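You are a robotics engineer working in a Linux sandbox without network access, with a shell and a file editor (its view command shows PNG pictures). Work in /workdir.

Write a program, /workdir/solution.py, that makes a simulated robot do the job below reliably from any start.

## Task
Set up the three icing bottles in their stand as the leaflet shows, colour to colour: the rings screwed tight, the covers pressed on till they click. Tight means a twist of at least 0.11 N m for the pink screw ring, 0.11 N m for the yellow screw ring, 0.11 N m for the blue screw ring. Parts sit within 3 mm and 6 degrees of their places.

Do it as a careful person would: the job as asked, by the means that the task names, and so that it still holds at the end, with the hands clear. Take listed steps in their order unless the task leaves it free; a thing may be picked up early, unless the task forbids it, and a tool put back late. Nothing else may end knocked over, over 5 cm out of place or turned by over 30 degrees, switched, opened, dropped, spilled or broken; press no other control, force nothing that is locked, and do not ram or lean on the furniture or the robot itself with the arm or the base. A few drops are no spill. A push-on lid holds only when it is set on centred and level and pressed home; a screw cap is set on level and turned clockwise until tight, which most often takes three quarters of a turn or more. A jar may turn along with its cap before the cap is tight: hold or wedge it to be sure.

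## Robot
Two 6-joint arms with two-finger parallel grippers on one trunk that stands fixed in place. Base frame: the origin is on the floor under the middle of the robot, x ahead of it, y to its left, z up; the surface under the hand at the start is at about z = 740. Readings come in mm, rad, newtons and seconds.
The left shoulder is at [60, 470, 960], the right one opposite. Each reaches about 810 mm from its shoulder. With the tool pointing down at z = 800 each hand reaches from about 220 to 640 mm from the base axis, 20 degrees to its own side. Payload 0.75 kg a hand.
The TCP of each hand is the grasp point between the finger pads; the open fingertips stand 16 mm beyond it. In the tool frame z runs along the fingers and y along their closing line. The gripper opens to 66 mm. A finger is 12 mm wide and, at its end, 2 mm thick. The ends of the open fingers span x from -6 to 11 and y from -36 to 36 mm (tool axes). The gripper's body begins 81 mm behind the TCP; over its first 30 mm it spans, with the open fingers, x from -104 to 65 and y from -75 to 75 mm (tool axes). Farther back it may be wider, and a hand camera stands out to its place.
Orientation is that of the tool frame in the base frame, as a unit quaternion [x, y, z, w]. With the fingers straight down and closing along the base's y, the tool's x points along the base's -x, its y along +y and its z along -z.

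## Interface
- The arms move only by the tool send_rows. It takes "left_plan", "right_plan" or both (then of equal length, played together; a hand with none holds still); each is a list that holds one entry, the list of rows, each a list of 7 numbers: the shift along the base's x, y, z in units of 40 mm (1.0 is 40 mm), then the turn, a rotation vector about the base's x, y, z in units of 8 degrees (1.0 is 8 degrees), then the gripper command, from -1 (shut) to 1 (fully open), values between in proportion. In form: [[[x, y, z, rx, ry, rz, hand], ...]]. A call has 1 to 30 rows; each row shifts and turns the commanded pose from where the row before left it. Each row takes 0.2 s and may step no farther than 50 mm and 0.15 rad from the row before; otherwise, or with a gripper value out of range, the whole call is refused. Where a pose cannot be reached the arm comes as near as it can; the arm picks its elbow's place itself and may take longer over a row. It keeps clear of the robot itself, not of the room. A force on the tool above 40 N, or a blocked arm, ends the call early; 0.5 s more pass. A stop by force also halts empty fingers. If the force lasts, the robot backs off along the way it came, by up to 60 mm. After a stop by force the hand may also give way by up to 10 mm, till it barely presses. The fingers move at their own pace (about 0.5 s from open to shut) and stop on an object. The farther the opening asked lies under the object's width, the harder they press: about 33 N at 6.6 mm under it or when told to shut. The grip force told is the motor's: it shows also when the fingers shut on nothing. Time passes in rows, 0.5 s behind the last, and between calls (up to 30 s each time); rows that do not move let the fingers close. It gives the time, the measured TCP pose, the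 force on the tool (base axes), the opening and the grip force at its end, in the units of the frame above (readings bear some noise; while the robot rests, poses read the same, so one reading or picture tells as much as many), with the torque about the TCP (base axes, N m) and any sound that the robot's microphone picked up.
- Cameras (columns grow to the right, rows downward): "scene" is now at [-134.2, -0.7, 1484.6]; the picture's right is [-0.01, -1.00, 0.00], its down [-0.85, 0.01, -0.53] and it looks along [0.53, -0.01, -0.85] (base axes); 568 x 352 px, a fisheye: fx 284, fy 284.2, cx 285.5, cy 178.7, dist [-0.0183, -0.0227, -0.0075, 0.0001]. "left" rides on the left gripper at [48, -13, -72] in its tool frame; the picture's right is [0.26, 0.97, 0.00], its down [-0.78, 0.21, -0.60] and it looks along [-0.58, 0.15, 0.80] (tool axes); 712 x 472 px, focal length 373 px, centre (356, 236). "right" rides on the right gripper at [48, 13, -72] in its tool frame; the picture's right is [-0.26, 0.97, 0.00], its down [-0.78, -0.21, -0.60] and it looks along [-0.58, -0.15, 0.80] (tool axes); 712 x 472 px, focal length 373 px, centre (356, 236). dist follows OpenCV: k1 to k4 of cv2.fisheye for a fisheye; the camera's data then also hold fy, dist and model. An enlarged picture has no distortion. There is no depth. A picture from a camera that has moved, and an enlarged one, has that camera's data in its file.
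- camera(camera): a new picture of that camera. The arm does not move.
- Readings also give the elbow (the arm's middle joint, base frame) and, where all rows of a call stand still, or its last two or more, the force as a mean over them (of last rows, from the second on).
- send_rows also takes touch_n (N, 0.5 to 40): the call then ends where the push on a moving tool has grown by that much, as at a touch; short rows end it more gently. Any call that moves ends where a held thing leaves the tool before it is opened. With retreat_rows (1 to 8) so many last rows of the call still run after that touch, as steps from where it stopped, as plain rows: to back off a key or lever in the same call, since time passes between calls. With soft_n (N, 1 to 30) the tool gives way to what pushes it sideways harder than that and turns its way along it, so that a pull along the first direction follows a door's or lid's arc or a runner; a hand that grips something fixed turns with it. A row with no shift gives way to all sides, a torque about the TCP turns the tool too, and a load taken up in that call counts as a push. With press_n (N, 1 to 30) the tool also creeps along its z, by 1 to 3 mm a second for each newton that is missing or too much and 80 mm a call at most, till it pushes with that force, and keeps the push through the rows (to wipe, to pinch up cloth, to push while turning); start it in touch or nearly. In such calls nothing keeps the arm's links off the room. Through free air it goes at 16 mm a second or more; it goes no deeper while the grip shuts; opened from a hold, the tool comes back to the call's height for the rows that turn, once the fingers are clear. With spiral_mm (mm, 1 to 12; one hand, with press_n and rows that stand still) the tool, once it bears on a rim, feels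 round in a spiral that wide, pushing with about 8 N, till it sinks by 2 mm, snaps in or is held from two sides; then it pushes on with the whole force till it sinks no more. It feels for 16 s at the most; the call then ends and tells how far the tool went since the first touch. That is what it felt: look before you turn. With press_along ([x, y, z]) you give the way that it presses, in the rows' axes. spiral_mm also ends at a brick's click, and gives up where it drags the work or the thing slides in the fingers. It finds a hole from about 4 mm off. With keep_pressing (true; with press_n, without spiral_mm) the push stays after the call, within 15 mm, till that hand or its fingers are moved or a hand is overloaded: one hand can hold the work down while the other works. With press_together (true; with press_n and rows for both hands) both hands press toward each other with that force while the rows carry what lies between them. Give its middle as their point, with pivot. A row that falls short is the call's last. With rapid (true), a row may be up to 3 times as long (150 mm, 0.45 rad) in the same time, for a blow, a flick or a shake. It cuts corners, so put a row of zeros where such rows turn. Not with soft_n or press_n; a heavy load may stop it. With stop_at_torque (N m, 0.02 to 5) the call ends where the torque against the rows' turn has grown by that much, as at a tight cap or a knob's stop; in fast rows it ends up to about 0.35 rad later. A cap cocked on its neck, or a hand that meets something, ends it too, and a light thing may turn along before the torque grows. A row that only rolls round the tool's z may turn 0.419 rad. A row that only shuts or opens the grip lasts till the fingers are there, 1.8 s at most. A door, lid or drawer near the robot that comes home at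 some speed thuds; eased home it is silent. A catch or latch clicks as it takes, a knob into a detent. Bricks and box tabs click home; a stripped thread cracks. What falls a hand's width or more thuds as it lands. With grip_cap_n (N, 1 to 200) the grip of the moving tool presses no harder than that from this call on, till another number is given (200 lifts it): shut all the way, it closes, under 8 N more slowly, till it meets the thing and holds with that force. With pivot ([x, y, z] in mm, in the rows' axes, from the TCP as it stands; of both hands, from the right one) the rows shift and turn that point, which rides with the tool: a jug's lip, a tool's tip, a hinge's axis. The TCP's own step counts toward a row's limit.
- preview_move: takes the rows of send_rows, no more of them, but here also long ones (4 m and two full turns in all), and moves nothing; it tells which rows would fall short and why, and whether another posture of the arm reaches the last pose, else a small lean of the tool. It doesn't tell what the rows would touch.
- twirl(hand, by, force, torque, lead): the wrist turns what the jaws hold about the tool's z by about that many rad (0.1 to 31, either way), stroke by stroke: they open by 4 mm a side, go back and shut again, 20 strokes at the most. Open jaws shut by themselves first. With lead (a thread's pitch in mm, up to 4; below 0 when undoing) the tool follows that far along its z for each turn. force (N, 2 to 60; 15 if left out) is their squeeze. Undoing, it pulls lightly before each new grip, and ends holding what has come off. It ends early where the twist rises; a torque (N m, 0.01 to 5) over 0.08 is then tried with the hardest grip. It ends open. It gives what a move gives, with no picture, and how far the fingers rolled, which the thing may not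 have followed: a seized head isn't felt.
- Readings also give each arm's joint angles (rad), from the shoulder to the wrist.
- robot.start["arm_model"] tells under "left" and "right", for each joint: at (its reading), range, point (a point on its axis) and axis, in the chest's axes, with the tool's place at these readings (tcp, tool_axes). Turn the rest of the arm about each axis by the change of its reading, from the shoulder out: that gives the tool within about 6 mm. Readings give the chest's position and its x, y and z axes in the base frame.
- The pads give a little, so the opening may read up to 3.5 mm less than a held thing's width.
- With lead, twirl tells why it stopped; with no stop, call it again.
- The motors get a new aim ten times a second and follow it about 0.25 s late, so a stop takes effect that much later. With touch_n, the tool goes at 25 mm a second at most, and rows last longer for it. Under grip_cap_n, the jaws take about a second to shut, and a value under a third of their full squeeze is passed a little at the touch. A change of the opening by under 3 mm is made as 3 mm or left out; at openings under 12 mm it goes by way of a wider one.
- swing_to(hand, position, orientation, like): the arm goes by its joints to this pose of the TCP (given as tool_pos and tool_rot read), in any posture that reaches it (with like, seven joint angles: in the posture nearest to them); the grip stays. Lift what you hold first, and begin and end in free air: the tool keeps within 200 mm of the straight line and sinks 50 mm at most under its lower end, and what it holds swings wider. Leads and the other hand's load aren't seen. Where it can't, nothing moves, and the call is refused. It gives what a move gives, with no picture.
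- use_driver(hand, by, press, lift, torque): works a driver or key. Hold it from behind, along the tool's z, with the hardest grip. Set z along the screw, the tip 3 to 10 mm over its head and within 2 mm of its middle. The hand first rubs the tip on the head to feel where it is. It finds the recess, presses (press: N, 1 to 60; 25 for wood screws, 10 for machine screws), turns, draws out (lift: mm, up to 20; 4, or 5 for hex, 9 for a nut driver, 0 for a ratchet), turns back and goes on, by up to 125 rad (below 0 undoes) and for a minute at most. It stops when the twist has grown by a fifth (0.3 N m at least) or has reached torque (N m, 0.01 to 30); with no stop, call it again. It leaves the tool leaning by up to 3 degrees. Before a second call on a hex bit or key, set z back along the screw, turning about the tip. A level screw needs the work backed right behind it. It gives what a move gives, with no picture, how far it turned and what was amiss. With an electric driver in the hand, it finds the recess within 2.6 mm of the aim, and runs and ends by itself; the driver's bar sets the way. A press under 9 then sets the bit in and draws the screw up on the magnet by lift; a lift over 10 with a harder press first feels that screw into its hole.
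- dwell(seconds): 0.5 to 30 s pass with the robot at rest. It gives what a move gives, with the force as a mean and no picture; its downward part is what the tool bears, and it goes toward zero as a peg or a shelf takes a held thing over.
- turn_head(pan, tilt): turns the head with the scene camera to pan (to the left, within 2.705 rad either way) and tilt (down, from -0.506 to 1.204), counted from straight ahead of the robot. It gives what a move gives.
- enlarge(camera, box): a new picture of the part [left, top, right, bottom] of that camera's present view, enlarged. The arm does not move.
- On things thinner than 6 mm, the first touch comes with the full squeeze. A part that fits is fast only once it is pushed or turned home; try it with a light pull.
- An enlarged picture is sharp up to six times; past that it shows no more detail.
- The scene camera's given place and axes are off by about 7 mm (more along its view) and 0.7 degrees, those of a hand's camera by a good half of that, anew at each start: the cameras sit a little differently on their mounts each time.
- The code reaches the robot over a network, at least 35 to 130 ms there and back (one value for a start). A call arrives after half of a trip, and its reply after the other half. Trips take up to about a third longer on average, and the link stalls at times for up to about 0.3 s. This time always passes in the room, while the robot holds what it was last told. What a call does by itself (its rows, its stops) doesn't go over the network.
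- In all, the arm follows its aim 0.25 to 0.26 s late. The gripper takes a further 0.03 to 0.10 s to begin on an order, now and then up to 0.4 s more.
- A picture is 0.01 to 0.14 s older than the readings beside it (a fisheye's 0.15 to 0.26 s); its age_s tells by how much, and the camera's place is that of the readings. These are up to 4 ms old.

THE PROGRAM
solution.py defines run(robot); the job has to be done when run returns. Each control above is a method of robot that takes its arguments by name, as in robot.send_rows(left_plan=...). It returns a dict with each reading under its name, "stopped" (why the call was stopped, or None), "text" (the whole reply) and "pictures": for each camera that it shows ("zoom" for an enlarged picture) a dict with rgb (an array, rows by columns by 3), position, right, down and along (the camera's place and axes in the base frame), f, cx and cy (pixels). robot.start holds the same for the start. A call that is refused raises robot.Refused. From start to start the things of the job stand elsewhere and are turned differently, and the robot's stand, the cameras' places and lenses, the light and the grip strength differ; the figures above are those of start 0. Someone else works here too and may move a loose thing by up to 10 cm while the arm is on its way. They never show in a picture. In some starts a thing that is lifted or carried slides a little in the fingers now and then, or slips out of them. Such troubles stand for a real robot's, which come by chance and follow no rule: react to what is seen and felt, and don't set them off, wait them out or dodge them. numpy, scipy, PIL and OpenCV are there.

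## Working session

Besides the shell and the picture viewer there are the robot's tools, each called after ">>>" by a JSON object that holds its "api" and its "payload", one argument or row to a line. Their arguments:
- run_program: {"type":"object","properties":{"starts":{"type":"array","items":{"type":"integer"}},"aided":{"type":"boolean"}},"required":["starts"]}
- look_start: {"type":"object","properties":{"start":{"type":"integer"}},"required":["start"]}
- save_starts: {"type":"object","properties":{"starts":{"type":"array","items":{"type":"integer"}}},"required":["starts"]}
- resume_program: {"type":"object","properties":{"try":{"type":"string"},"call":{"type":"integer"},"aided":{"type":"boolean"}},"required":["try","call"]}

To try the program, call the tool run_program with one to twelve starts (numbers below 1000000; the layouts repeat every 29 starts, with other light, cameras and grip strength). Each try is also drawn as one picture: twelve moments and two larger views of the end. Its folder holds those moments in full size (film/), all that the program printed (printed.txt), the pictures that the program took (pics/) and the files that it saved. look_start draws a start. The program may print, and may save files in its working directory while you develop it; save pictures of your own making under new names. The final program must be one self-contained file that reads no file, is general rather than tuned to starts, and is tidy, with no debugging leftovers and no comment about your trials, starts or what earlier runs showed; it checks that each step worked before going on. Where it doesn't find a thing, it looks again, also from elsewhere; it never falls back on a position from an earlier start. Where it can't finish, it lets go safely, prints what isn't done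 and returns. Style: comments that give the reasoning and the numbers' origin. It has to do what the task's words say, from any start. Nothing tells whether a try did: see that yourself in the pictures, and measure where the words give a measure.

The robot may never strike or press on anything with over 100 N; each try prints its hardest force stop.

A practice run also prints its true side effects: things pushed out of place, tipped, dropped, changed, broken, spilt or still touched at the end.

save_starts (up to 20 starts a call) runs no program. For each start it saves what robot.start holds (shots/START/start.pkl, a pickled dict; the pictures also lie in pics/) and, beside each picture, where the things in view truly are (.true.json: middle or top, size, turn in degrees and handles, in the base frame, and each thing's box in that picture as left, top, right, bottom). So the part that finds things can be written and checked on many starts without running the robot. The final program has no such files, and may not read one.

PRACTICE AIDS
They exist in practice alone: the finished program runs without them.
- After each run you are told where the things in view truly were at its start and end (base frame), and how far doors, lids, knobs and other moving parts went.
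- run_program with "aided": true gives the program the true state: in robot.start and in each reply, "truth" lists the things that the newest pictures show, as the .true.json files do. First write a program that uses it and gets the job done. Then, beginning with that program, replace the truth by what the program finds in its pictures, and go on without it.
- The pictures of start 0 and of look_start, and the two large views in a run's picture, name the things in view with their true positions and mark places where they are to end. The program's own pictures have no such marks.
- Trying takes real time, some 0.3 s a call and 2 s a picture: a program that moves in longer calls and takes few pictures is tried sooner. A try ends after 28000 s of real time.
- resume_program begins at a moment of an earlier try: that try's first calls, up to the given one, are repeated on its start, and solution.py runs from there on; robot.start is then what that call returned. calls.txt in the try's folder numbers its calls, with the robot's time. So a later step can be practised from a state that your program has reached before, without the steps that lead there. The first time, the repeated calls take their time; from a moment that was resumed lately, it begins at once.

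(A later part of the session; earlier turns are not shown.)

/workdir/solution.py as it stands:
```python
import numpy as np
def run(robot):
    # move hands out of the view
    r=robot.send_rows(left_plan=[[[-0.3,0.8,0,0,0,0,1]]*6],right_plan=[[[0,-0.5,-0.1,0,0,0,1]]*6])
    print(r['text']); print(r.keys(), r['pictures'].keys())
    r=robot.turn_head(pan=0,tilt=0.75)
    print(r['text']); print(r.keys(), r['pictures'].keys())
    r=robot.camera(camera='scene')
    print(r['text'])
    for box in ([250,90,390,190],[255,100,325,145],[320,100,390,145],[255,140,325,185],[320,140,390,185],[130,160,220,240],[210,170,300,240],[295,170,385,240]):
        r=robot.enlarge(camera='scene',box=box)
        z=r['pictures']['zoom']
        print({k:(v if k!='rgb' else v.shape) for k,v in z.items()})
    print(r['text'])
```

```bash
cd /workdir; ls -R runs/003_start0; cat runs/003_start0/calls.txt; head -50 runs/003_start0/printed.txt
```

```text
runs/003_start0:
calls.txt
film
film.png
pics
printed.txt
solution.py

runs/003_start0/film:
00_0s.png
01_0s.png
02_0s.png
03_3s.png
04_3s.png
05_3s.png
06_3s.png
07_3s.png
08_3s.png
09_5s.png
10_5s.png
11_5s.png

runs/003_start0/pics:
000_left.json
000_left.png
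000_right.json
000_right.png
000_scene.json
000_scene.png
003_scene.json
003_scene.png
004_zoom.json
004_zoom.png
005_zoom.json
005_zoom.png
006_zoom.json
006_zoom.png
007_zoom.json
007_zoom.png
008_zoom.json
008_zoom.png
009_zoom.json
009_zoom.png
010_zoom.json
010_zoom.png
011_zoom.json
011_zoom.png
1 1.8 s send_rows
2 3.1 s turn_head
3 3.3 s camera
4 3.4 s enlarge
5 3.6 s enlarge
6 3.7 s enlarge
7 3.9 s enlarge
8 4.0 s enlarge
9 4.2 s enlarge
10 4.3 s enlarge
11 4.5 s enlarge
clock: 1.8
left_tool_pos: [276.4, 261.1, 1014.4]
left_tool_rot: [0.001, 1.0, 0.008, -0.007]
left_force: [2.6, -3.0, 0.6]
left_moment: [0.11, 0.1, -0.01]
left_opening: 66.0
left_grip_force: 0.0
left_joint angles: [0.77, -0.164, 0.0, 1.908, -0.002, 1.419, 0.768]
left_elbow: [66.9, 462.9, 1265.9]
right_tool_pos: [304.4, -303.3, 1062.2]
right_tool_rot: [-0.001, 1.0, -0.005, -0.011]
right_force: [3.7, 3.0, 2.5]
right_moment: [-0.1, 0.1, -0.02]
right_opening: 66.0
right_grip_force: 0.1
right_joint angles: [0.597, -0.194, 0.0, 1.778, 0.005, 1.581, 0.593]
right_elbow: [61.0, -469.9, 1265.9]
left joints allow a turn about the tool's z of: [3.665, -2.269]
right joints allow a turn about the tool's z of: [2.443, -3.491]
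chest position: [0.1, -0.1, 960.0]
chest axes: [[1.0, 0.0, 0.0], [0.0, 1.0, 0.0], [0.0, 0.0, 1.0]]
head pan, tilt: [-0.01, 1.018]
dict_keys(['stopped', 'text', 'clock', 'left_tool_pos', 'left_tool_rot', 'left_force', 'left_moment', 'left_opening', 'left_grip_force', 'left_joint angles', 'left_elbow', 'right_tool_pos', 'right_tool_rot', 'right_force', 'right_moment', 'right_opening', 'right_grip_force', 'right_joint angles', 'right_elbow', "left joints allow a turn about the tool's z of", "right joints allow a turn about the tool's z of", 'chest position', 'chest axes', 'head pan, tilt', 'truth', 'pictures']) dict_keys([])
clock: 3.1
left_tool_pos: [275.3, 262.8, 1014.1]
left_tool_rot: [0.0, 1.0, 0.008, -0.007]
left_force: [2.9, -3.3, 1.5]
left_moment: [0.11, 0.08, -0.02]
left_opening: 66.0
left_grip_force: 0.0
left_joint angles: [0.766, -0.171, 0.0, 1.915, 0.0, 1.419, 0.766]
left_elbow: [66.0, 464.9, 1265.9]
right_tool_pos: [304.2, -303.8, 1061.3]
right_tool_rot: [-0.001, 1.0, -0.004, -0.011]
right_force: [3.2, 2.3, 2.7]
right_moment: [-0.07, 0.11, -0.04]
right_opening: 66.0
right_grip_force: 0.1
right_joint angles: [0.595, -0.195, 0.0, 1.782, 0.005, 1.58, 0.592]
right_elbow: [60.1, -470.0, 1266.1]
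chest position: [0.1, -0.1, 960.0]
chest axes: [[1.0, 0.0, 0.0], [0.0, 1.0, 0.0], [0.0, 0.0, 1.0]]
head pan, tilt: [0.0, 0.752]
dict_keys(['stopped', 'text', 'clock', 'left_tool_pos', 'left_tool_rot', 'left_force', 'left_moment', 'left_opening', 'left_grip_force', 'left_joint angles', 'left_elbow', 'right_tool_pos', 'right_tool_rot', 'right_force', 'right_moment', 'right_opening', 'right_grip_force', 'right_joint angles', 'right_elbow', 'chest position', 'chest axes', 'head pan, tilt', 'truth', 'pictures']) dict_keys([])
taken
{'position': array([-118.2,   -0. , 1506.2]), 'right': array([-4.e-04, -1.e+00,  0.e+00]), 'down': array([-6.832e-01,  3.000e-04, -7.302e-01]), 'along': array([ 7.302e-01, -3.000e-04, -6.832e-01]), 'f': 1067.2, 'cx': 138.7, 'cy': 443.5, 'age_s': 0.25, 'rgb': (568, 568, 3)}
{'position': array([-118.2,   -0. , 1506.2]), 'right': array([-4.e-04, -1.e+00,  0.e+00]), 'down': array([-6.832e-01,  3.000e-04, -7.302e-01]), 'along': array([ 7.302e-01, -3.000e-04, -6.832e-01]), 'f': 2118.9, 'cx': 248.7, 'cy': 714.0, 'age_s': 0.242, 'rgb': (568, 568, 3)}
{'position': array([-118.2,   -0. , 1506.2]), 'right': array([-4.e-04, -1.e+00,  0.e+00]), 'down': array([-6.832e-01,  3.000e-04, -7.302e-01]), 'along': array([ 7.302e-01, -3.000e-04, -6.832e-01]), 'f': 2059.0, 'cx': -253.1, 'cy': 716.3, 'age_s': 0.258, 'rgb': (568, 568, 3)}
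{'position': array([-118.2,   -0. , 1506.2]), 'right': array([-4.e-04, -1.e+00,  0.e+00]), 'down': array([-6.832e-01,  3.000e-04, -7.302e-01]), 'along': array([ 7.302e-01, -3.000e-04, -6.832e-01]), 'f': 2118.9, 'cx': 249.7, 'cy': 406.2, 'age_s': 0.241, 'rgb': (568, 568, 3)}
{'position': array([-118.2,   -0. , 1506.2]), 'right': array([-4.e-04, -1.e+00,  0.e+00]), 'down': array([-6.832e-01,  3.000e-04, -7.302e-01]), 'along': array([ 7.302e-01, -3.000e-04, -6.832e-01]), 'f': 2118.9, 'cx': -258.4, 'cy': 411.9, 'age_s': 0.247, 'rgb': (568, 568, 3)}
```

View /workdir/runs/003_start0/film.png

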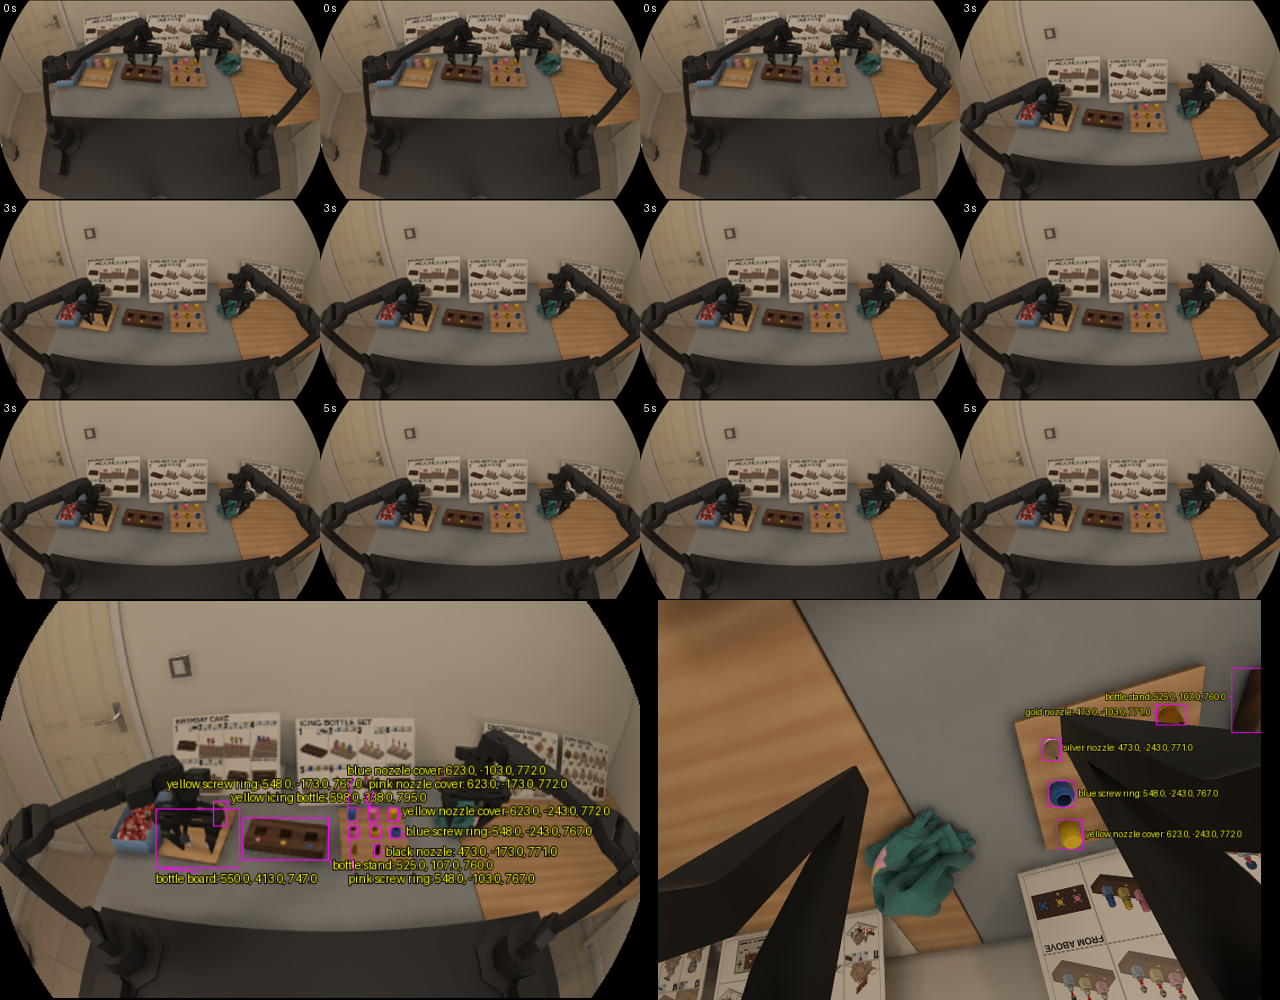

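```bash
cd /workdir; cat > tmp/mont.py <<'E'
import sys,cv2,numpy as np
# usage: mont.py out cols scale files...
out,cols,sc=sys.argv[1],int(sys.argv[2]),float(sys.argv[3])
ims=[]
for f in sys.argv[4:]:
    im=cv2.imread(f)
    im=cv2.resize(im,None,fx=sc,fy=sc,interpolation=cv2.INTER_AREA if sc<1 else cv2.INTER_CUBIC)
    cv2.putText(im,f.split('/')[-1][:-4],(4,14),0,0.45,(0,255,0),1)
    ims.append(im)
H=max(i.shape[0] for i in ims);W=max(i.shape[1] for i in ims)
ims=[cv2.copyMakeBorder(i,0,H-i.shape[0],0,W-i.shape[1],0) for i in ims]
while len(ims)%cols: ims.append(ims[0]*0)
cv2.imwrite(out,np.vstack([np.hstack(ims[i:i+cols]) for i in range(0,len(ims),cols)]))
E
P=runs/003_start0/pics; python3 tmp/mont.py tmp/m.png 2 1.4 $P/005_zoom.png $P/006_zoom.png $P/007_zoom.png $P/008_zoom.png;  python3 tmp/mont.py tmp/m2.png 3 1 $P/009_zoom.png $P/010_zoom.png $P/011_zoom.png
```

```text
(no output)
```

View /workdir/tmp/m.png

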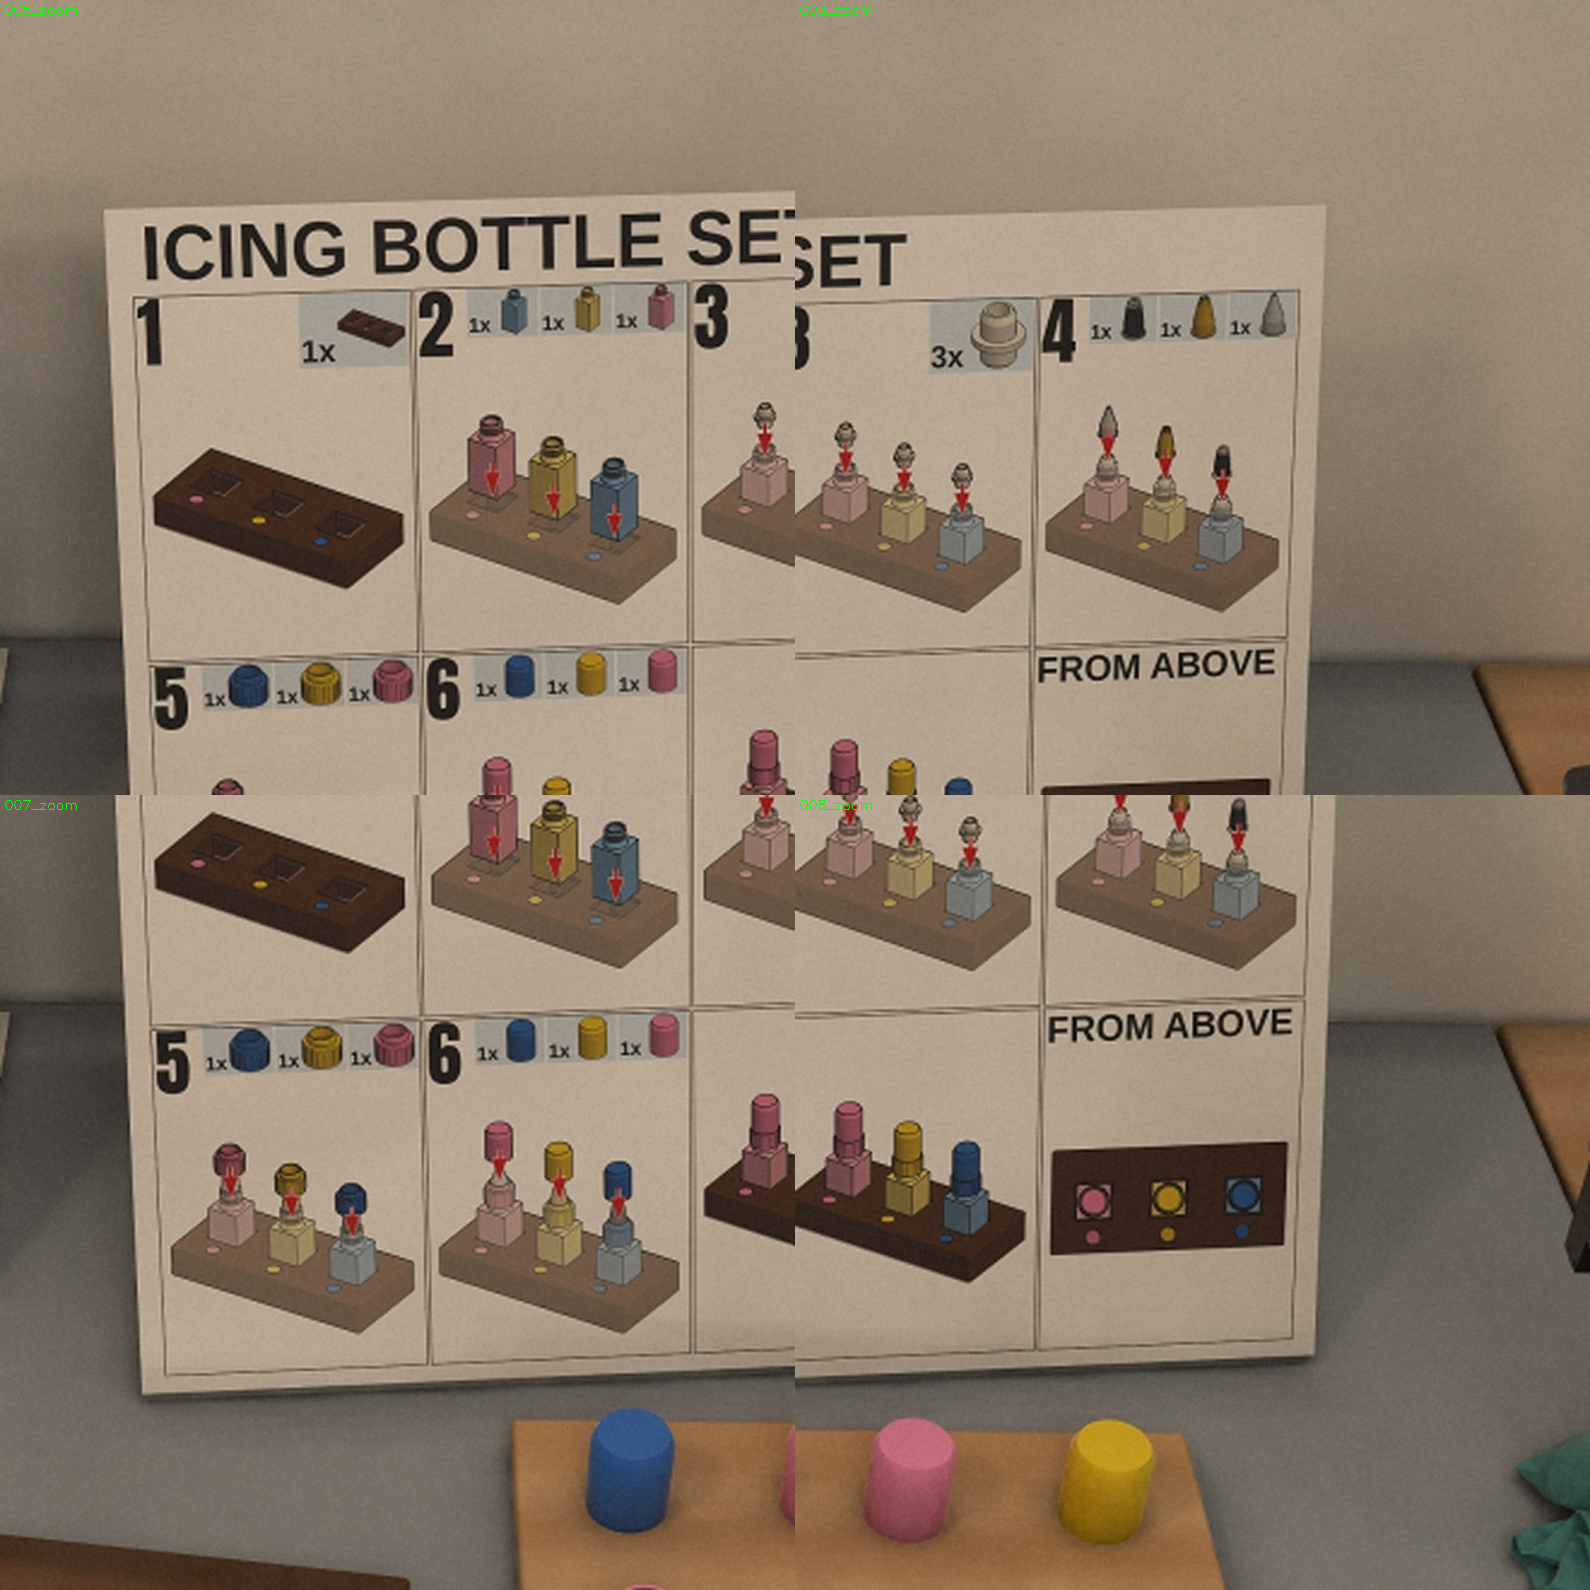

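View /workdir/tmp/m2.png

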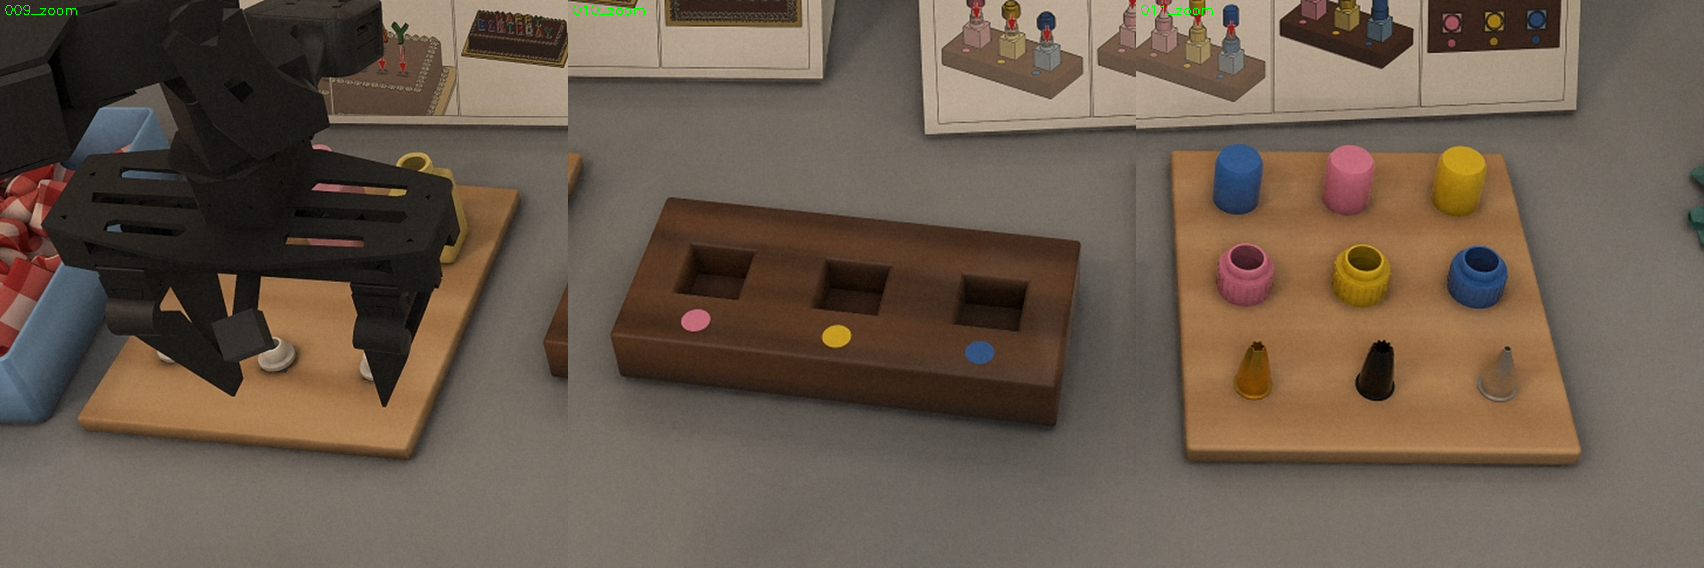

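```bash
cd /workdir; mkdir -p dev; cat > dev/base.py <<'E'
import numpy as np, pickle, cv2
from scipy.spatial.transform import Rotation as Rot
np.set_printoptions(precision=2,suppress=True,linewidth=160)
SH={'left':np.array([60,470,960.]),'right':np.array([60,-470,960.])}
def ori(az,tilt):
    return (Rot.from_euler('z',az,degrees=True)*Rot.from_euler('y',-tilt,degrees=True)).as_matrix()@np.diag([-1.,1,-1])
def azim(h,p):
    d=np.array(p)[:2]-SH[h][:2]; return np.degrees(np.arctan2(d[1],d[0]))
class B:
    def __init__(s,robot):
        s.r=robot; s.last=robot.start; s.log=[]; s.n=0
        s.cmd={h:s.pose(h) for h in SH}; s.grip={h:1. for h in SH}
    def pose(s,h):
        return np.array(s.last[h+'_tool_pos'],float),Rot.from_quat(s.last[h+'_tool_rot']).as_matrix()
    def call(s,name,**k):
        r=getattr(s.r,name)(**k); s.n+=1
        if 'left_tool_pos' in r: s.last=r
        s.log.append((s.n,name,k,{a:(b if a!='pictures' else {c:{x:y for x,y in p.items() if x!='rgb'} for c,p in b.items()}) for a,b in r.items()},{a:b for a,b in s.last.items() if a not in('pictures','truth','text')}))
        return r
    def save(s): pickle.dump(s.log,open('log.pkl','wb'))
    def show(s,h,tag=''):
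        p,R=s.pose(h); L=s.last
        print(s.n,tag,h,'t',L['clock'],'p',p,'err',p-s.cmd[h][0],'rerr',np.degrees(Rot.from_matrix(R@s.cmd[h][1].T).as_rotvec()),'F',L[h+'_force'],'M',L[h+'_moment'],'op',L[h+'_opening'],L[h+'_grip_force'],L['stopped'],L.get('sound',''))
    def move(s,h,p=None,R=None,g=None,step=30,rs=0.12,hold=0,**k):
        p0,R0=s.cmd[h]
        p=p0 if p is None else np.array(p,float); R=R0 if R is None else R
        if g is not None: s.grip[h]=g
        rv=Rot.from_matrix(R@R0.T).as_rotvec()
        n=int(max(1,np.ceil(np.linalg.norm(p-p0)/step),np.ceil(np.linalg.norm(rv)/rs)))
        rows=[list((p-p0)/n/40)+list(np.degrees(rv)/n/8)+[s.grip[h]]]*n+[[0]*6+[s.grip[h]]]*hold
        rows=[[float(x) for x in r] for r in rows]
        for i in range(0,len(rows),30):
            r=s.call('send_rows',**{h+'_plan':[rows[i:i+30]]},**k)
        s.cmd[h]=(p,R)
        return r
    def pic(s,c): return s.call('camera',camera=c)['pictures'][c]
E
cat > dev/e2.py <<'E'
def run(robot):
    b=B(robot)
    h='left'
    def go(h,p,tilt,az=None,pic=True):
        b.move(h,p,ori(azim(h,p) if az is None else az,tilt),hold=2); b.show(h)
        if pic: b.pic(h)
    go('right',[400,-300,900],0)
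    go(h,[470,160,900],0)
    for i in range(3):
        b.move(h); b.show(h,'zero')
    go(h,[470,160,850],0)
    go(h,[500,130,850],20)
    go(h,[500,130,820],30)
    go(h,[480,110,850],15,az=0)
    go(h,[400,110,900],15,az=0)
    for d in ([1,0,0],[1,0,0],[1,0,0],[1,0,0],[-1,0,0],[-1,0,0],[-1,0,0],[-1,0,0],[0,0,-1],[0,0,-1],[0,0,-1],[0,0,-1],[0,0,1],[0,0,1],[0,0,1],[0,0,1]):
        b.move(h,b.cmd[h][0]+d); b.show(h,str(d)); b.pic(h)
    go(h,[480,415,860],0)
    go(h,[480,415,800],0)
    go(h,[480,415,790],30)
    go(h,[560,410,860],20)
    go(h,[560,410,820],30)
    b.call('enlarge',camera=h,box=[256,60,456,260])
    go(h,[400,300,900],0)
    h='right'
    go(h,[470,-190,860],0)
    go(h,[440,-200,810],20)
    go(h,[420,-215,785],30)
    go(h,[420,-215,860],30,pic=False)
    go(h,[530,-185,830],20)
    go(h,[590,-190,830],25)
    b.save()
E
cat dev/base.py dev/e2.py > solution.py
```

```text
(no output)
```

>>> {"api": "run_program", "payload": {
  "starts": [0],
  "aided": true
}}

```text
start 0: the program ran to its end; ended at 58 s after 73 calls; force stops 0; side effects: none; picture: runs/004_start0/film.png
truly, at the start (base frame, mm): bottle stand middle [525.0, 107.0, 760.0], turned -98.0 degrees; pink icing bottle middle [605.0, 407.0, 795.0], turned -96.0 degrees; white coupler middle [497.0, 488.0, 759.0], turned -96.0 degrees; silver nozzle middle [473.0, -243.0, 771.0], turned -90.0 degrees; yellow icing bottle middle [598.0, 338.0, 795.0], turned -96.0 degrees; white coupler middle [490.0, 419.0, 759.0], turned -96.0 degrees; gold nozzle middle [473.0, -103.0, 771.0], turned -90.0 degrees; blue icing bottle middle [611.0, 477.0, 795.0], turned -96.0 degrees; white coupler middle [483.0, 349.0, 759.0], turned -96.0 degrees; black nozzle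 middle [473.0, -173.0, 771.0], turned -90.0 degrees; pink screw ring middle [548.0, -103.0, 767.0], turned 90.0 degrees; pink nozzle cover middle [623.0, -173.0, 772.0], turned 90.0 degrees; yellow screw ring middle [548.0, -173.0, 767.0], turned 90.0 degrees; yellow nozzle cover middle [623.0, -243.0, 772.0], turned 90.0 degrees; blue screw ring middle [548.0, -243.0, 767.0], turned 90.0 degrees; blue nozzle cover middle [623.0, -103.0, 772.0], turned 90.0 degrees
truly, at the end (base frame, mm): bottle stand middle [525.0, 107.0, 760.0], turned -98.0 degrees; pink icing bottle middle [605.0, 407.0, 795.0], turned -96.0 degrees; white coupler middle [497.0, 488.0, 759.0], turned -96.0 degrees; yellow icing bottle middle [598.0, 338.0, 795.0], turned -96.0 degrees; white coupler middle [490.0, 419.0, 759.0], turned -96.0 degrees; blue icing bottle middle [611.0, 477.0, 795.0], turned -96.0 degrees; white coupler middle [483.0, 349.0, 759.0], turned -96.0 degrees; pink screw ring middle [548.0, -103.0, 767.0], turned 90.0 degrees; pink nozzle cover middle [623.0, -173.0, 772.0], turned 90.0 degrees; yellow screw ring middle [548.0, -173.0, 767.0], turned 90.0 degrees; yellow nozzle cover middle [623.0, -243.0, 772.0], turned 90.0 degrees; blue screw ring middle [548.0, -243.0, 767.0], turned 90.0 degrees; blue nozzle cover middle [623.0, -103.0, 772.0], turned 90.0 degrees; nozzle board middle [548.0, -173.0, 747.0], turned -90.0 degrees; icing leaflet middle [799.0, -127.0, 873.0], turned -86.0 degrees; bottle board middle [550.0, 413.0, 747.0], turned -96.0 degrees
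.1 p [398.2 112.7 889.4] err [-1.8  2.7 -6.6] rerr [ 0.71  0.64 -0.14] F [3.2, -4.5, -0.9] M [0.15, 0.12, 0.01] op 66.0 0.0 None 
42 [0, 0, 1] left t 30.1 p [398.1 112.7 889.4] err [-1.9  2.7 -7.6] rerr [ 0.71  0.64 -0.14] F [2.2, -3.5, -0.9] M [0.0, 0.02, 0.02] op 66.0 0.1 None 
44 [0, 0, 1] left t 31.1 p [398.1 112.8 889.5] err [-1.9  2.8 -8.5] rerr [ 0.71  0.64 -0.14] F [2.3, -2.3, -1.1] M [-0.09, -0.03, -0.01] op 66.0 0.0 None 
46 [0, 0, 1] left t 32.1 p [398.  112.8 889.7] err [-2.   2.8 -9.3] rerr [ 0.71  0.64 -0.14] F [2.5, -2.4, -2.4] M [-0.03, -0.07, -0.05] op 66.0 0.0 None 
48 [0, 0, 1] left t 33.1 p [397.8 113.1 889.7] err [ -2.2   3.1 -10.3] rerr [ 0.83  0.64 -0.12] F [1.0, -2.2, -0.9] M [-0.12, -0.12, -0.04] op 66.0 0.1 None 
50  left t 36.5 p [475.2 414.3 866.1] err [-4.8 -0.7  6.1] rerr [-1.04 -0.05  0.24] F [-4.6, 0.7, -0.6] M [-0.06, -0.12, -0.01] op 66.0 0.2 None 
52  left t 38.1 p [479.  415.8 808.5] err [-1.   0.8  8.5] rerr [-0.94 -0.4   0.12] F [1.9, -1.0, 2.2] M [0.01, 0.15, -0.02] op 66.0 0.1 None 
54  left t 40.4 p [474.4 415.3 786.8] err [-5.6  0.3 -3.2] rerr [-0.9   1.73 -0.29] F [4.4, 0.1, -2.8] M [-0.04, 0.17, -0.05] op 66.0 0.0 None 
56  left t 42.4 p [555.3 410.8 865.5] err [-4.7  0.8  5.5] rerr [-0.93  0.32 -0.31] F [-5.7, -0.2, 0.2] M [0.03, -0.17, -0.01] op 66.0 0.0 None 
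58  left t 44.0 p [558.9 410.3 829.3] err [-1.1  0.3  9.3] rerr [-1.3   0.   -0.27] F [0.9, -1.1, 2.3] M [0.03, 0.14, -0.04] op 66.0 0.0 None 
61  left t 46.8 p [395.2 304.1 894.6] err [-4.8  4.1 -5.4] rerr [-0.14  1.92  0.08] F [-0.6, 0.2, -2.5] M [-0.05, -0.12, -0.06] op 66.0 0.2 None 
63  right t 49.0 p [ 466.3 -195.6  860.1] err [-3.7 -5.6  0.1] rerr [ 0.66  0.57 -0.5 ] F [-6.5, -4.2, 0.1] M [0.07, -0.12, 0.0] op 66.0 0.1 None 
65  right t 50.8 p [ 434.9 -205.8  796.6] err [ -5.1  -5.8 -13.4] rerr [-0.69  2.14  0.2 ] F [5.5, 3.4, -1.7] M [-0.09, 0.14, 0.01] op 66.0 0.1 None 
67  right t 52.4 p [ 413.8 -218.5  775.3] err [-6.2 -3.5 -9.7] rerr [-0.34  1.76  0.82] F [4.8, 3.7, -2.8] M [-0.08, 0.11, 0.03] op 66.0 0.0 None 
69  right t 54.1 p [ 412.5 -220.7  845.7] err [ -7.5  -5.7 -14.3] rerr [-0.54  2.1   0.65] F [-0.2, -0.2, -4.6] M [0.1, -0.1, -0.03] op 66.0 0.1 None 
70  right t 56.0 p [ 524.2 -186.5  830.1] err [-5.8 -1.5  0.1] rerr [0.48 0.62 0.58] F [-5.9, -3.3, 0.3] M [0.09, -0.1, -0.01] op 66.0 0.1 None 
72  right t 57.8 p [ 583.6 -190.8  827.3] err [-6.4 -0.8 -2.7] rerr [0.24 0.89 0.59] F [-7.3, -2.8, 0.6] M [0.04, -0.06, 0.0] op 66.0 0.1 None
```

```bash
cd /workdir; D=$(ls -d runs/* | tail -1); echo $D; ls $D; cat $D/printed.txt
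```

```text
runs/004_start0
calls.txt
film
film.png
log.pkl
pics
printed.txt
solution.py
1  right t 2.6 p [ 397.7 -299.4  904.8] err [-2.3  0.6  4.8] rerr [0.7  0.05 0.03] F [0.4, 1.3, 3.0] M [-0.09, 0.13, -0.01] op 66.0 0.1 None 
3  left t 5.2 p [467.7 161.4 909.9] err [-2.3  1.4  9.9] rerr [-0.8   0.51  0.15] F [0.4, -0.8, 2.1] M [0.13, 0.11, -0.02] op 66.0 0.1 None 
5 zero left t 6.2 p [467.7 161.5 909.5] err [-2.3  1.5  9.5] rerr [-0.8   0.51  0.15] F [0.2, -0.4, 1.8] M [0.07, 0.1, -0.01] op 66.0 0.1 None 
6 zero left t 7.1 p [467.5 161.6 909.6] err [-2.5  1.6  9.6] rerr [-0.8   0.51  0.15] F [0.4, -1.0, 1.0] M [0.09, 0.06, 0.02] op 66.0 0.1 None 
7 zero left t 7.9 p [467.5 161.7 909.3] err [-2.5  1.7  9.3] rerr [-0.76  0.62  0.15] F [0.6, -0.5, 2.1] M [0.09, 0.05, 0.04] op 66.0 0.1 None 
8  left t 9.4 p [468.7 160.8 858.5] err [-1.3  0.8  8.5] rerr [-0.83  0.4   0.26] F [0.4, -1.0, 1.7] M [0.1, 0.11, -0.01] op 66.0 0.1 None 
10  left t 11.2 p [494.2 134.  836.2] err [ -5.8   4.  -13.8] rerr [ 0.52  2.43 -0.28] F [6.2, -4.3, -0.2] M [0.09, 0.15, -0.01] op 66.0 0.0 None 
12  left t 12.8 p [493.  134.  806.2] err [ -7.    4.  -13.8] rerr [ 0.46  2.15 -0.59] F [5.4, -3.3, -2.6] M [0.09, 0.13, -0.02] op 66.0 0.1 None 
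14  left t 15.2 p [477.1 113.3 853.2] err [-2.9  3.3  3.2] rerr [-0.44 -0.17 -0.17] F [-4.8, 5.3, -0.1] M [-0.09, -0.1, -0.03] op 66.0 0.0 None 
16  left t 17.1 p [400.9 111.2 889.2] err [  0.9   1.2 -10.8] rerr [ 0.73  0.64 -0.25] F [4.3, -5.0, -2.2] M [-0.13, -0.06, -0.06] op 66.0 0.2 None 
18 [1, 0, 0] left t 18.1 p [400.6 111.6 889.6] err [ -0.4   1.6 -10.4] rerr [ 0.71  0.64 -0.14] F [3.9, -4.7, -2.1] M [-0.14, -0.03, -0.04] op 66.0 0.0 None 
20 [1, 0, 0] left t 19.1 p [400.3 111.8 890.1] err [-1.7  1.8 -9.9] rerr [ 0.71  0.64 -0.14] F [3.5, -3.5, -1.1] M [-0.09, -0.09, -0.01] op 66.0 0.1 None 
22 [1, 0, 0] left t 20.1 p [400.2 111.9 890.2] err [-2.8  1.9 -9.8] rerr [ 0.71  0.64 -0.14] F [2.3, -3.1, -1.0] M [-0.06, 0.01, 0.02] op 66.0 0.0 None 
24 [1, 0, 0] left t 21.1 p [400.4 112.2 890.3] err [-3.6  2.2 -9.7] rerr [ 0.71  0.64 -0.14] F [1.9, -1.7, -0.9] M [-0.11, -0.04, -0.04] op 66.0 0.1 None 
26 [-1, 0, 0] left t 22.1 p [400.5 112.2 890.6] err [-2.5  2.2 -9.4] rerr [ 0.71  0.64 -0.14] F [0.4, -0.8, -1.1] M [-0.13, -0.06, -0.04] op 66.0 0.1 None 
28 [-1, 0, 0] left t 23.1 p [400.7 112.4 890.7] err [-1.3  2.4 -9.3] rerr [ 0.71  0.64 -0.14] F [3.8, -4.2, -0.1] M [-0.08, -0.02, -0.02] op 66.0 0.0 None 
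30 [-1, 0, 0] left t 24.1 p [400.2 112.1 890.8] err [-0.8  2.1 -9.2] rerr [ 0.71  0.64 -0.14] F [4.0, -3.9, -1.8] M [-0.09, -0.05, 0.02] op 66.0 0.1 None 
32 [-1, 0, 0] left t 25.1 p [398.5 112.6 889.8] err [ -1.5   2.6 -10.2] rerr [0.92 0.86 0.01] F [4.2, -5.3, -1.4] M [-0.02, 0.03, -0.03] op 66.0 0.0 None 
34 [0, 0, -1] left t 26.1 p [398.3 112.7 889.8] err [-1.7  2.7 -9.2] rerr [0.92 0.86 0.01] F [4.3, -4.5, -0.5] M [-0.01, 0.03, -0.01] op 66.0 0.0 None 
36 [0, 0, -1] left t 27.1 p [398.3 112.8 889.9] err [-1.7  2.8 -8.1] rerr [ 0.83  0.75 -0.12] F [3.6, -5.0, -0.2] M [0.13, 0.12, 0.03] op 66.0 0.0 None 
38 [0, 0, -1] left t 28.1 p [398.2 112.8 889.9] err [-1.8  2.8 -7.1] rerr [ 0.83  0.75 -0.12] F [2.9, -5.2, 0.1] M [0.08, 0.12, 0.06] op 66.0 0.1 None 
40 [0, 0, -1] left t 29.1 p [398.2 112.7 889.4] err [-1.8  2.7 -6.6] rerr [ 0.71  0.64 -0.14] F [3.2, -4.5, -0.9] M [0.15, 0.12, 0.01] op 66.0 0.0 None 
42 [0, 0, 1] left t 30.1 p [398.1 112.7 889.4] err [-1.9  2.7 -7.6] rerr [ 0.71  0.64 -0.14] F [2.2, -3.5, -0.9] M [0.0, 0.02, 0.02] op 66.0 0.1 None 
44 [0, 0, 1] left t 31.1 p [398.1 112.8 889.5] err [-1.9  2.8 -8.5] rerr [ 0.71  0.64 -0.14] F [2.3, -2.3, -1.1] M [-0.09, -0.03, -0.01] op 66.0 0.0 None 
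46 [0, 0, 1] left t 32.1 p [398.  112.8 889.7] err [-2.   2.8 -9.3] rerr [ 0.71  0.64 -0.14] F [2.5, -2.4, -2.4] M [-0.03, -0.07, -0.05] op 66.0 0.0 None 
48 [0, 0, 1] left t 33.1 p [397.8 113.1 889.7] err [ -2.2   3.1 -10.3] rerr [ 0.83  0.64 -0.12] F [1.0, -2.2, -0.9] M [-0.12, -0.12, -0.04] op 66.0 0.1 None 
50  left t 36.5 p [475.2 414.3 866.1] err [-4.8 -0.7  6.1] rerr [-1.04 -0.05  0.24] F [-4.6, 0.7, -0.6] M [-0.06, -0.12, -0.01] op 66.0 0.2 None 
52  left t 38.1 p [479.  415.8 808.5] err [-1.   0.8  8.5] rerr [-0.94 -0.4   0.12] F [1.9, -1.0, 2.2] M [0.01, 0.15, -0.02] op 66.0 0.1 None 
54  left t 40.4 p [474.4 415.3 786.8] err [-5.6  0.3 -3.2] rerr [-0.9   1.73 -0.29] F [4.4, 0.1, -2.8] M [-0.04, 0.17, -0.05] op 66.0 0.0 None 
56  left t 42.4 p [555.3 410.8 865.5] err [-4.7  0.8  5.5] rerr [-0.93  0.32 -0.31] F [-5.7, -0.2, 0.2] M [0.03, -0.17, -0.01] op 66.0 0.0 None 
58  left t 44.0 p [558.9 410.3 829.3] err [-1.1  0.3  9.3] rerr [-1.3   0.   -0.27] F [0.9, -1.1, 2.3] M [0.03, 0.14, -0.04] op 66.0 0.0 None 
61  left t 46.8 p [395.2 304.1 894.6] err [-4.8  4.1 -5.4] rerr [-0.14  1.92  0.08] F [-0.6, 0.2, -2.5] M [-0.05, -0.12, -0.06] op 66.0 0.2 None 
63  right t 49.0 p [ 466.3 -195.6  860.1] err [-3.7 -5.6  0.1] rerr [ 0.66  0.57 -0.5 ] F [-6.5, -4.2, 0.1] M [0.07, -0.12, 0.0] op 66.0 0.1 None 
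65  right t 50.8 p [ 434.9 -205.8  796.6] err [ -5.1  -5.8 -13.4] rerr [-0.69  2.14  0.2 ] F [5.5, 3.4, -1.7] M [-0.09, 0.14, 0.01] op 66.0 0.1 None 
67  right t 52.4 p [ 413.8 -218.5  775.3] err [-6.2 -3.5 -9.7] rerr [-0.34  1.76  0.82] F [4.8, 3.7, -2.8] M [-0.08, 0.11, 0.03] op 66.0 0.0 None 
69  right t 54.1 p [ 412.5 -220.7  845.7] err [ -7.5  -5.7 -14.3] rerr [-0.54  2.1   0.65] F [-0.2, -0.2, -4.6] M [0.1, -0.1, -0.03] op 66.0 0.1 None 
70  right t 56.0 p [ 524.2 -186.5  830.1] err [-5.8 -1.5  0.1] rerr [0.48 0.62 0.58] F [-5.9, -3.3, 0.3] M [0.09, -0.1, -0.01] op 66.0 0.1 None 
72  right t 57.8 p [ 583.6 -190.8  827.3] err [-6.4 -0.8 -2.7] rerr [0.24 0.89 0.59] F [-7.3, -2.8, 0.6] M [0.04, -0.06, 0.0] op 66.0 0.1 None 
```

```bash
cd /workdir; P=runs/004_start0/pics; python3 tmp/mont.py tmp/m.png 3 0.85 $P/004_left.png $P/009_left.png $P/011_left.png $P/013_left.png $P/015_left.png $P/017_left.png $P/051_left.png $P/053_left.png $P/055_left.png;  python3 tmp/mont.py tmp/m2.png 3 0.85 $P/057_left.png $P/059_left.png $P/060_zoom.png $P/064_right.png $P/066_right.png $P/068_right.png $P/071_right.png $P/073_right.png $P/002_right.png
```

```text
[ WARN:0@0.007] global loadsave.cpp:275 findDecoder imread_('runs/004_start0/pics/004_left.png'): can't open/read file: check file path/integrity
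Traceback (most recent call last):
  File "/workdir/tmp/mont.py", line 7, in <module>
    im=cv2.resize(im,None,fx=sc,fy=sc,interpolation=cv2.INTER_AREA if sc<1 else cv2.INTER_CUBIC)
cv2.error: OpenCV(4.12.0) /io/opencv/modules/imgproc/src/resize.cpp:4208: error: (-215:Assertion failed) !ssize.empty() in function 'resize'

[ WARN:0@0.030] global loadsave.cpp:275 findDecoder imread_('runs/004_start0/pics/060_zoom.png'): can't open/read file: check file path/integrity
Traceback (most recent call last):
  File "/workdir/tmp/mont.py", line 7, in <module>
    im=cv2.resize(im,None,fx=sc,fy=sc,interpolation=cv2.INTER_AREA if sc<1 else cv2.INTER_CUBIC)
cv2.error: OpenCV(4.12.0) /io/opencv/modules/imgproc/src/resize.cpp:4208: error: (-215:Assertion failed) !ssize.empty() in function 'resize'
```

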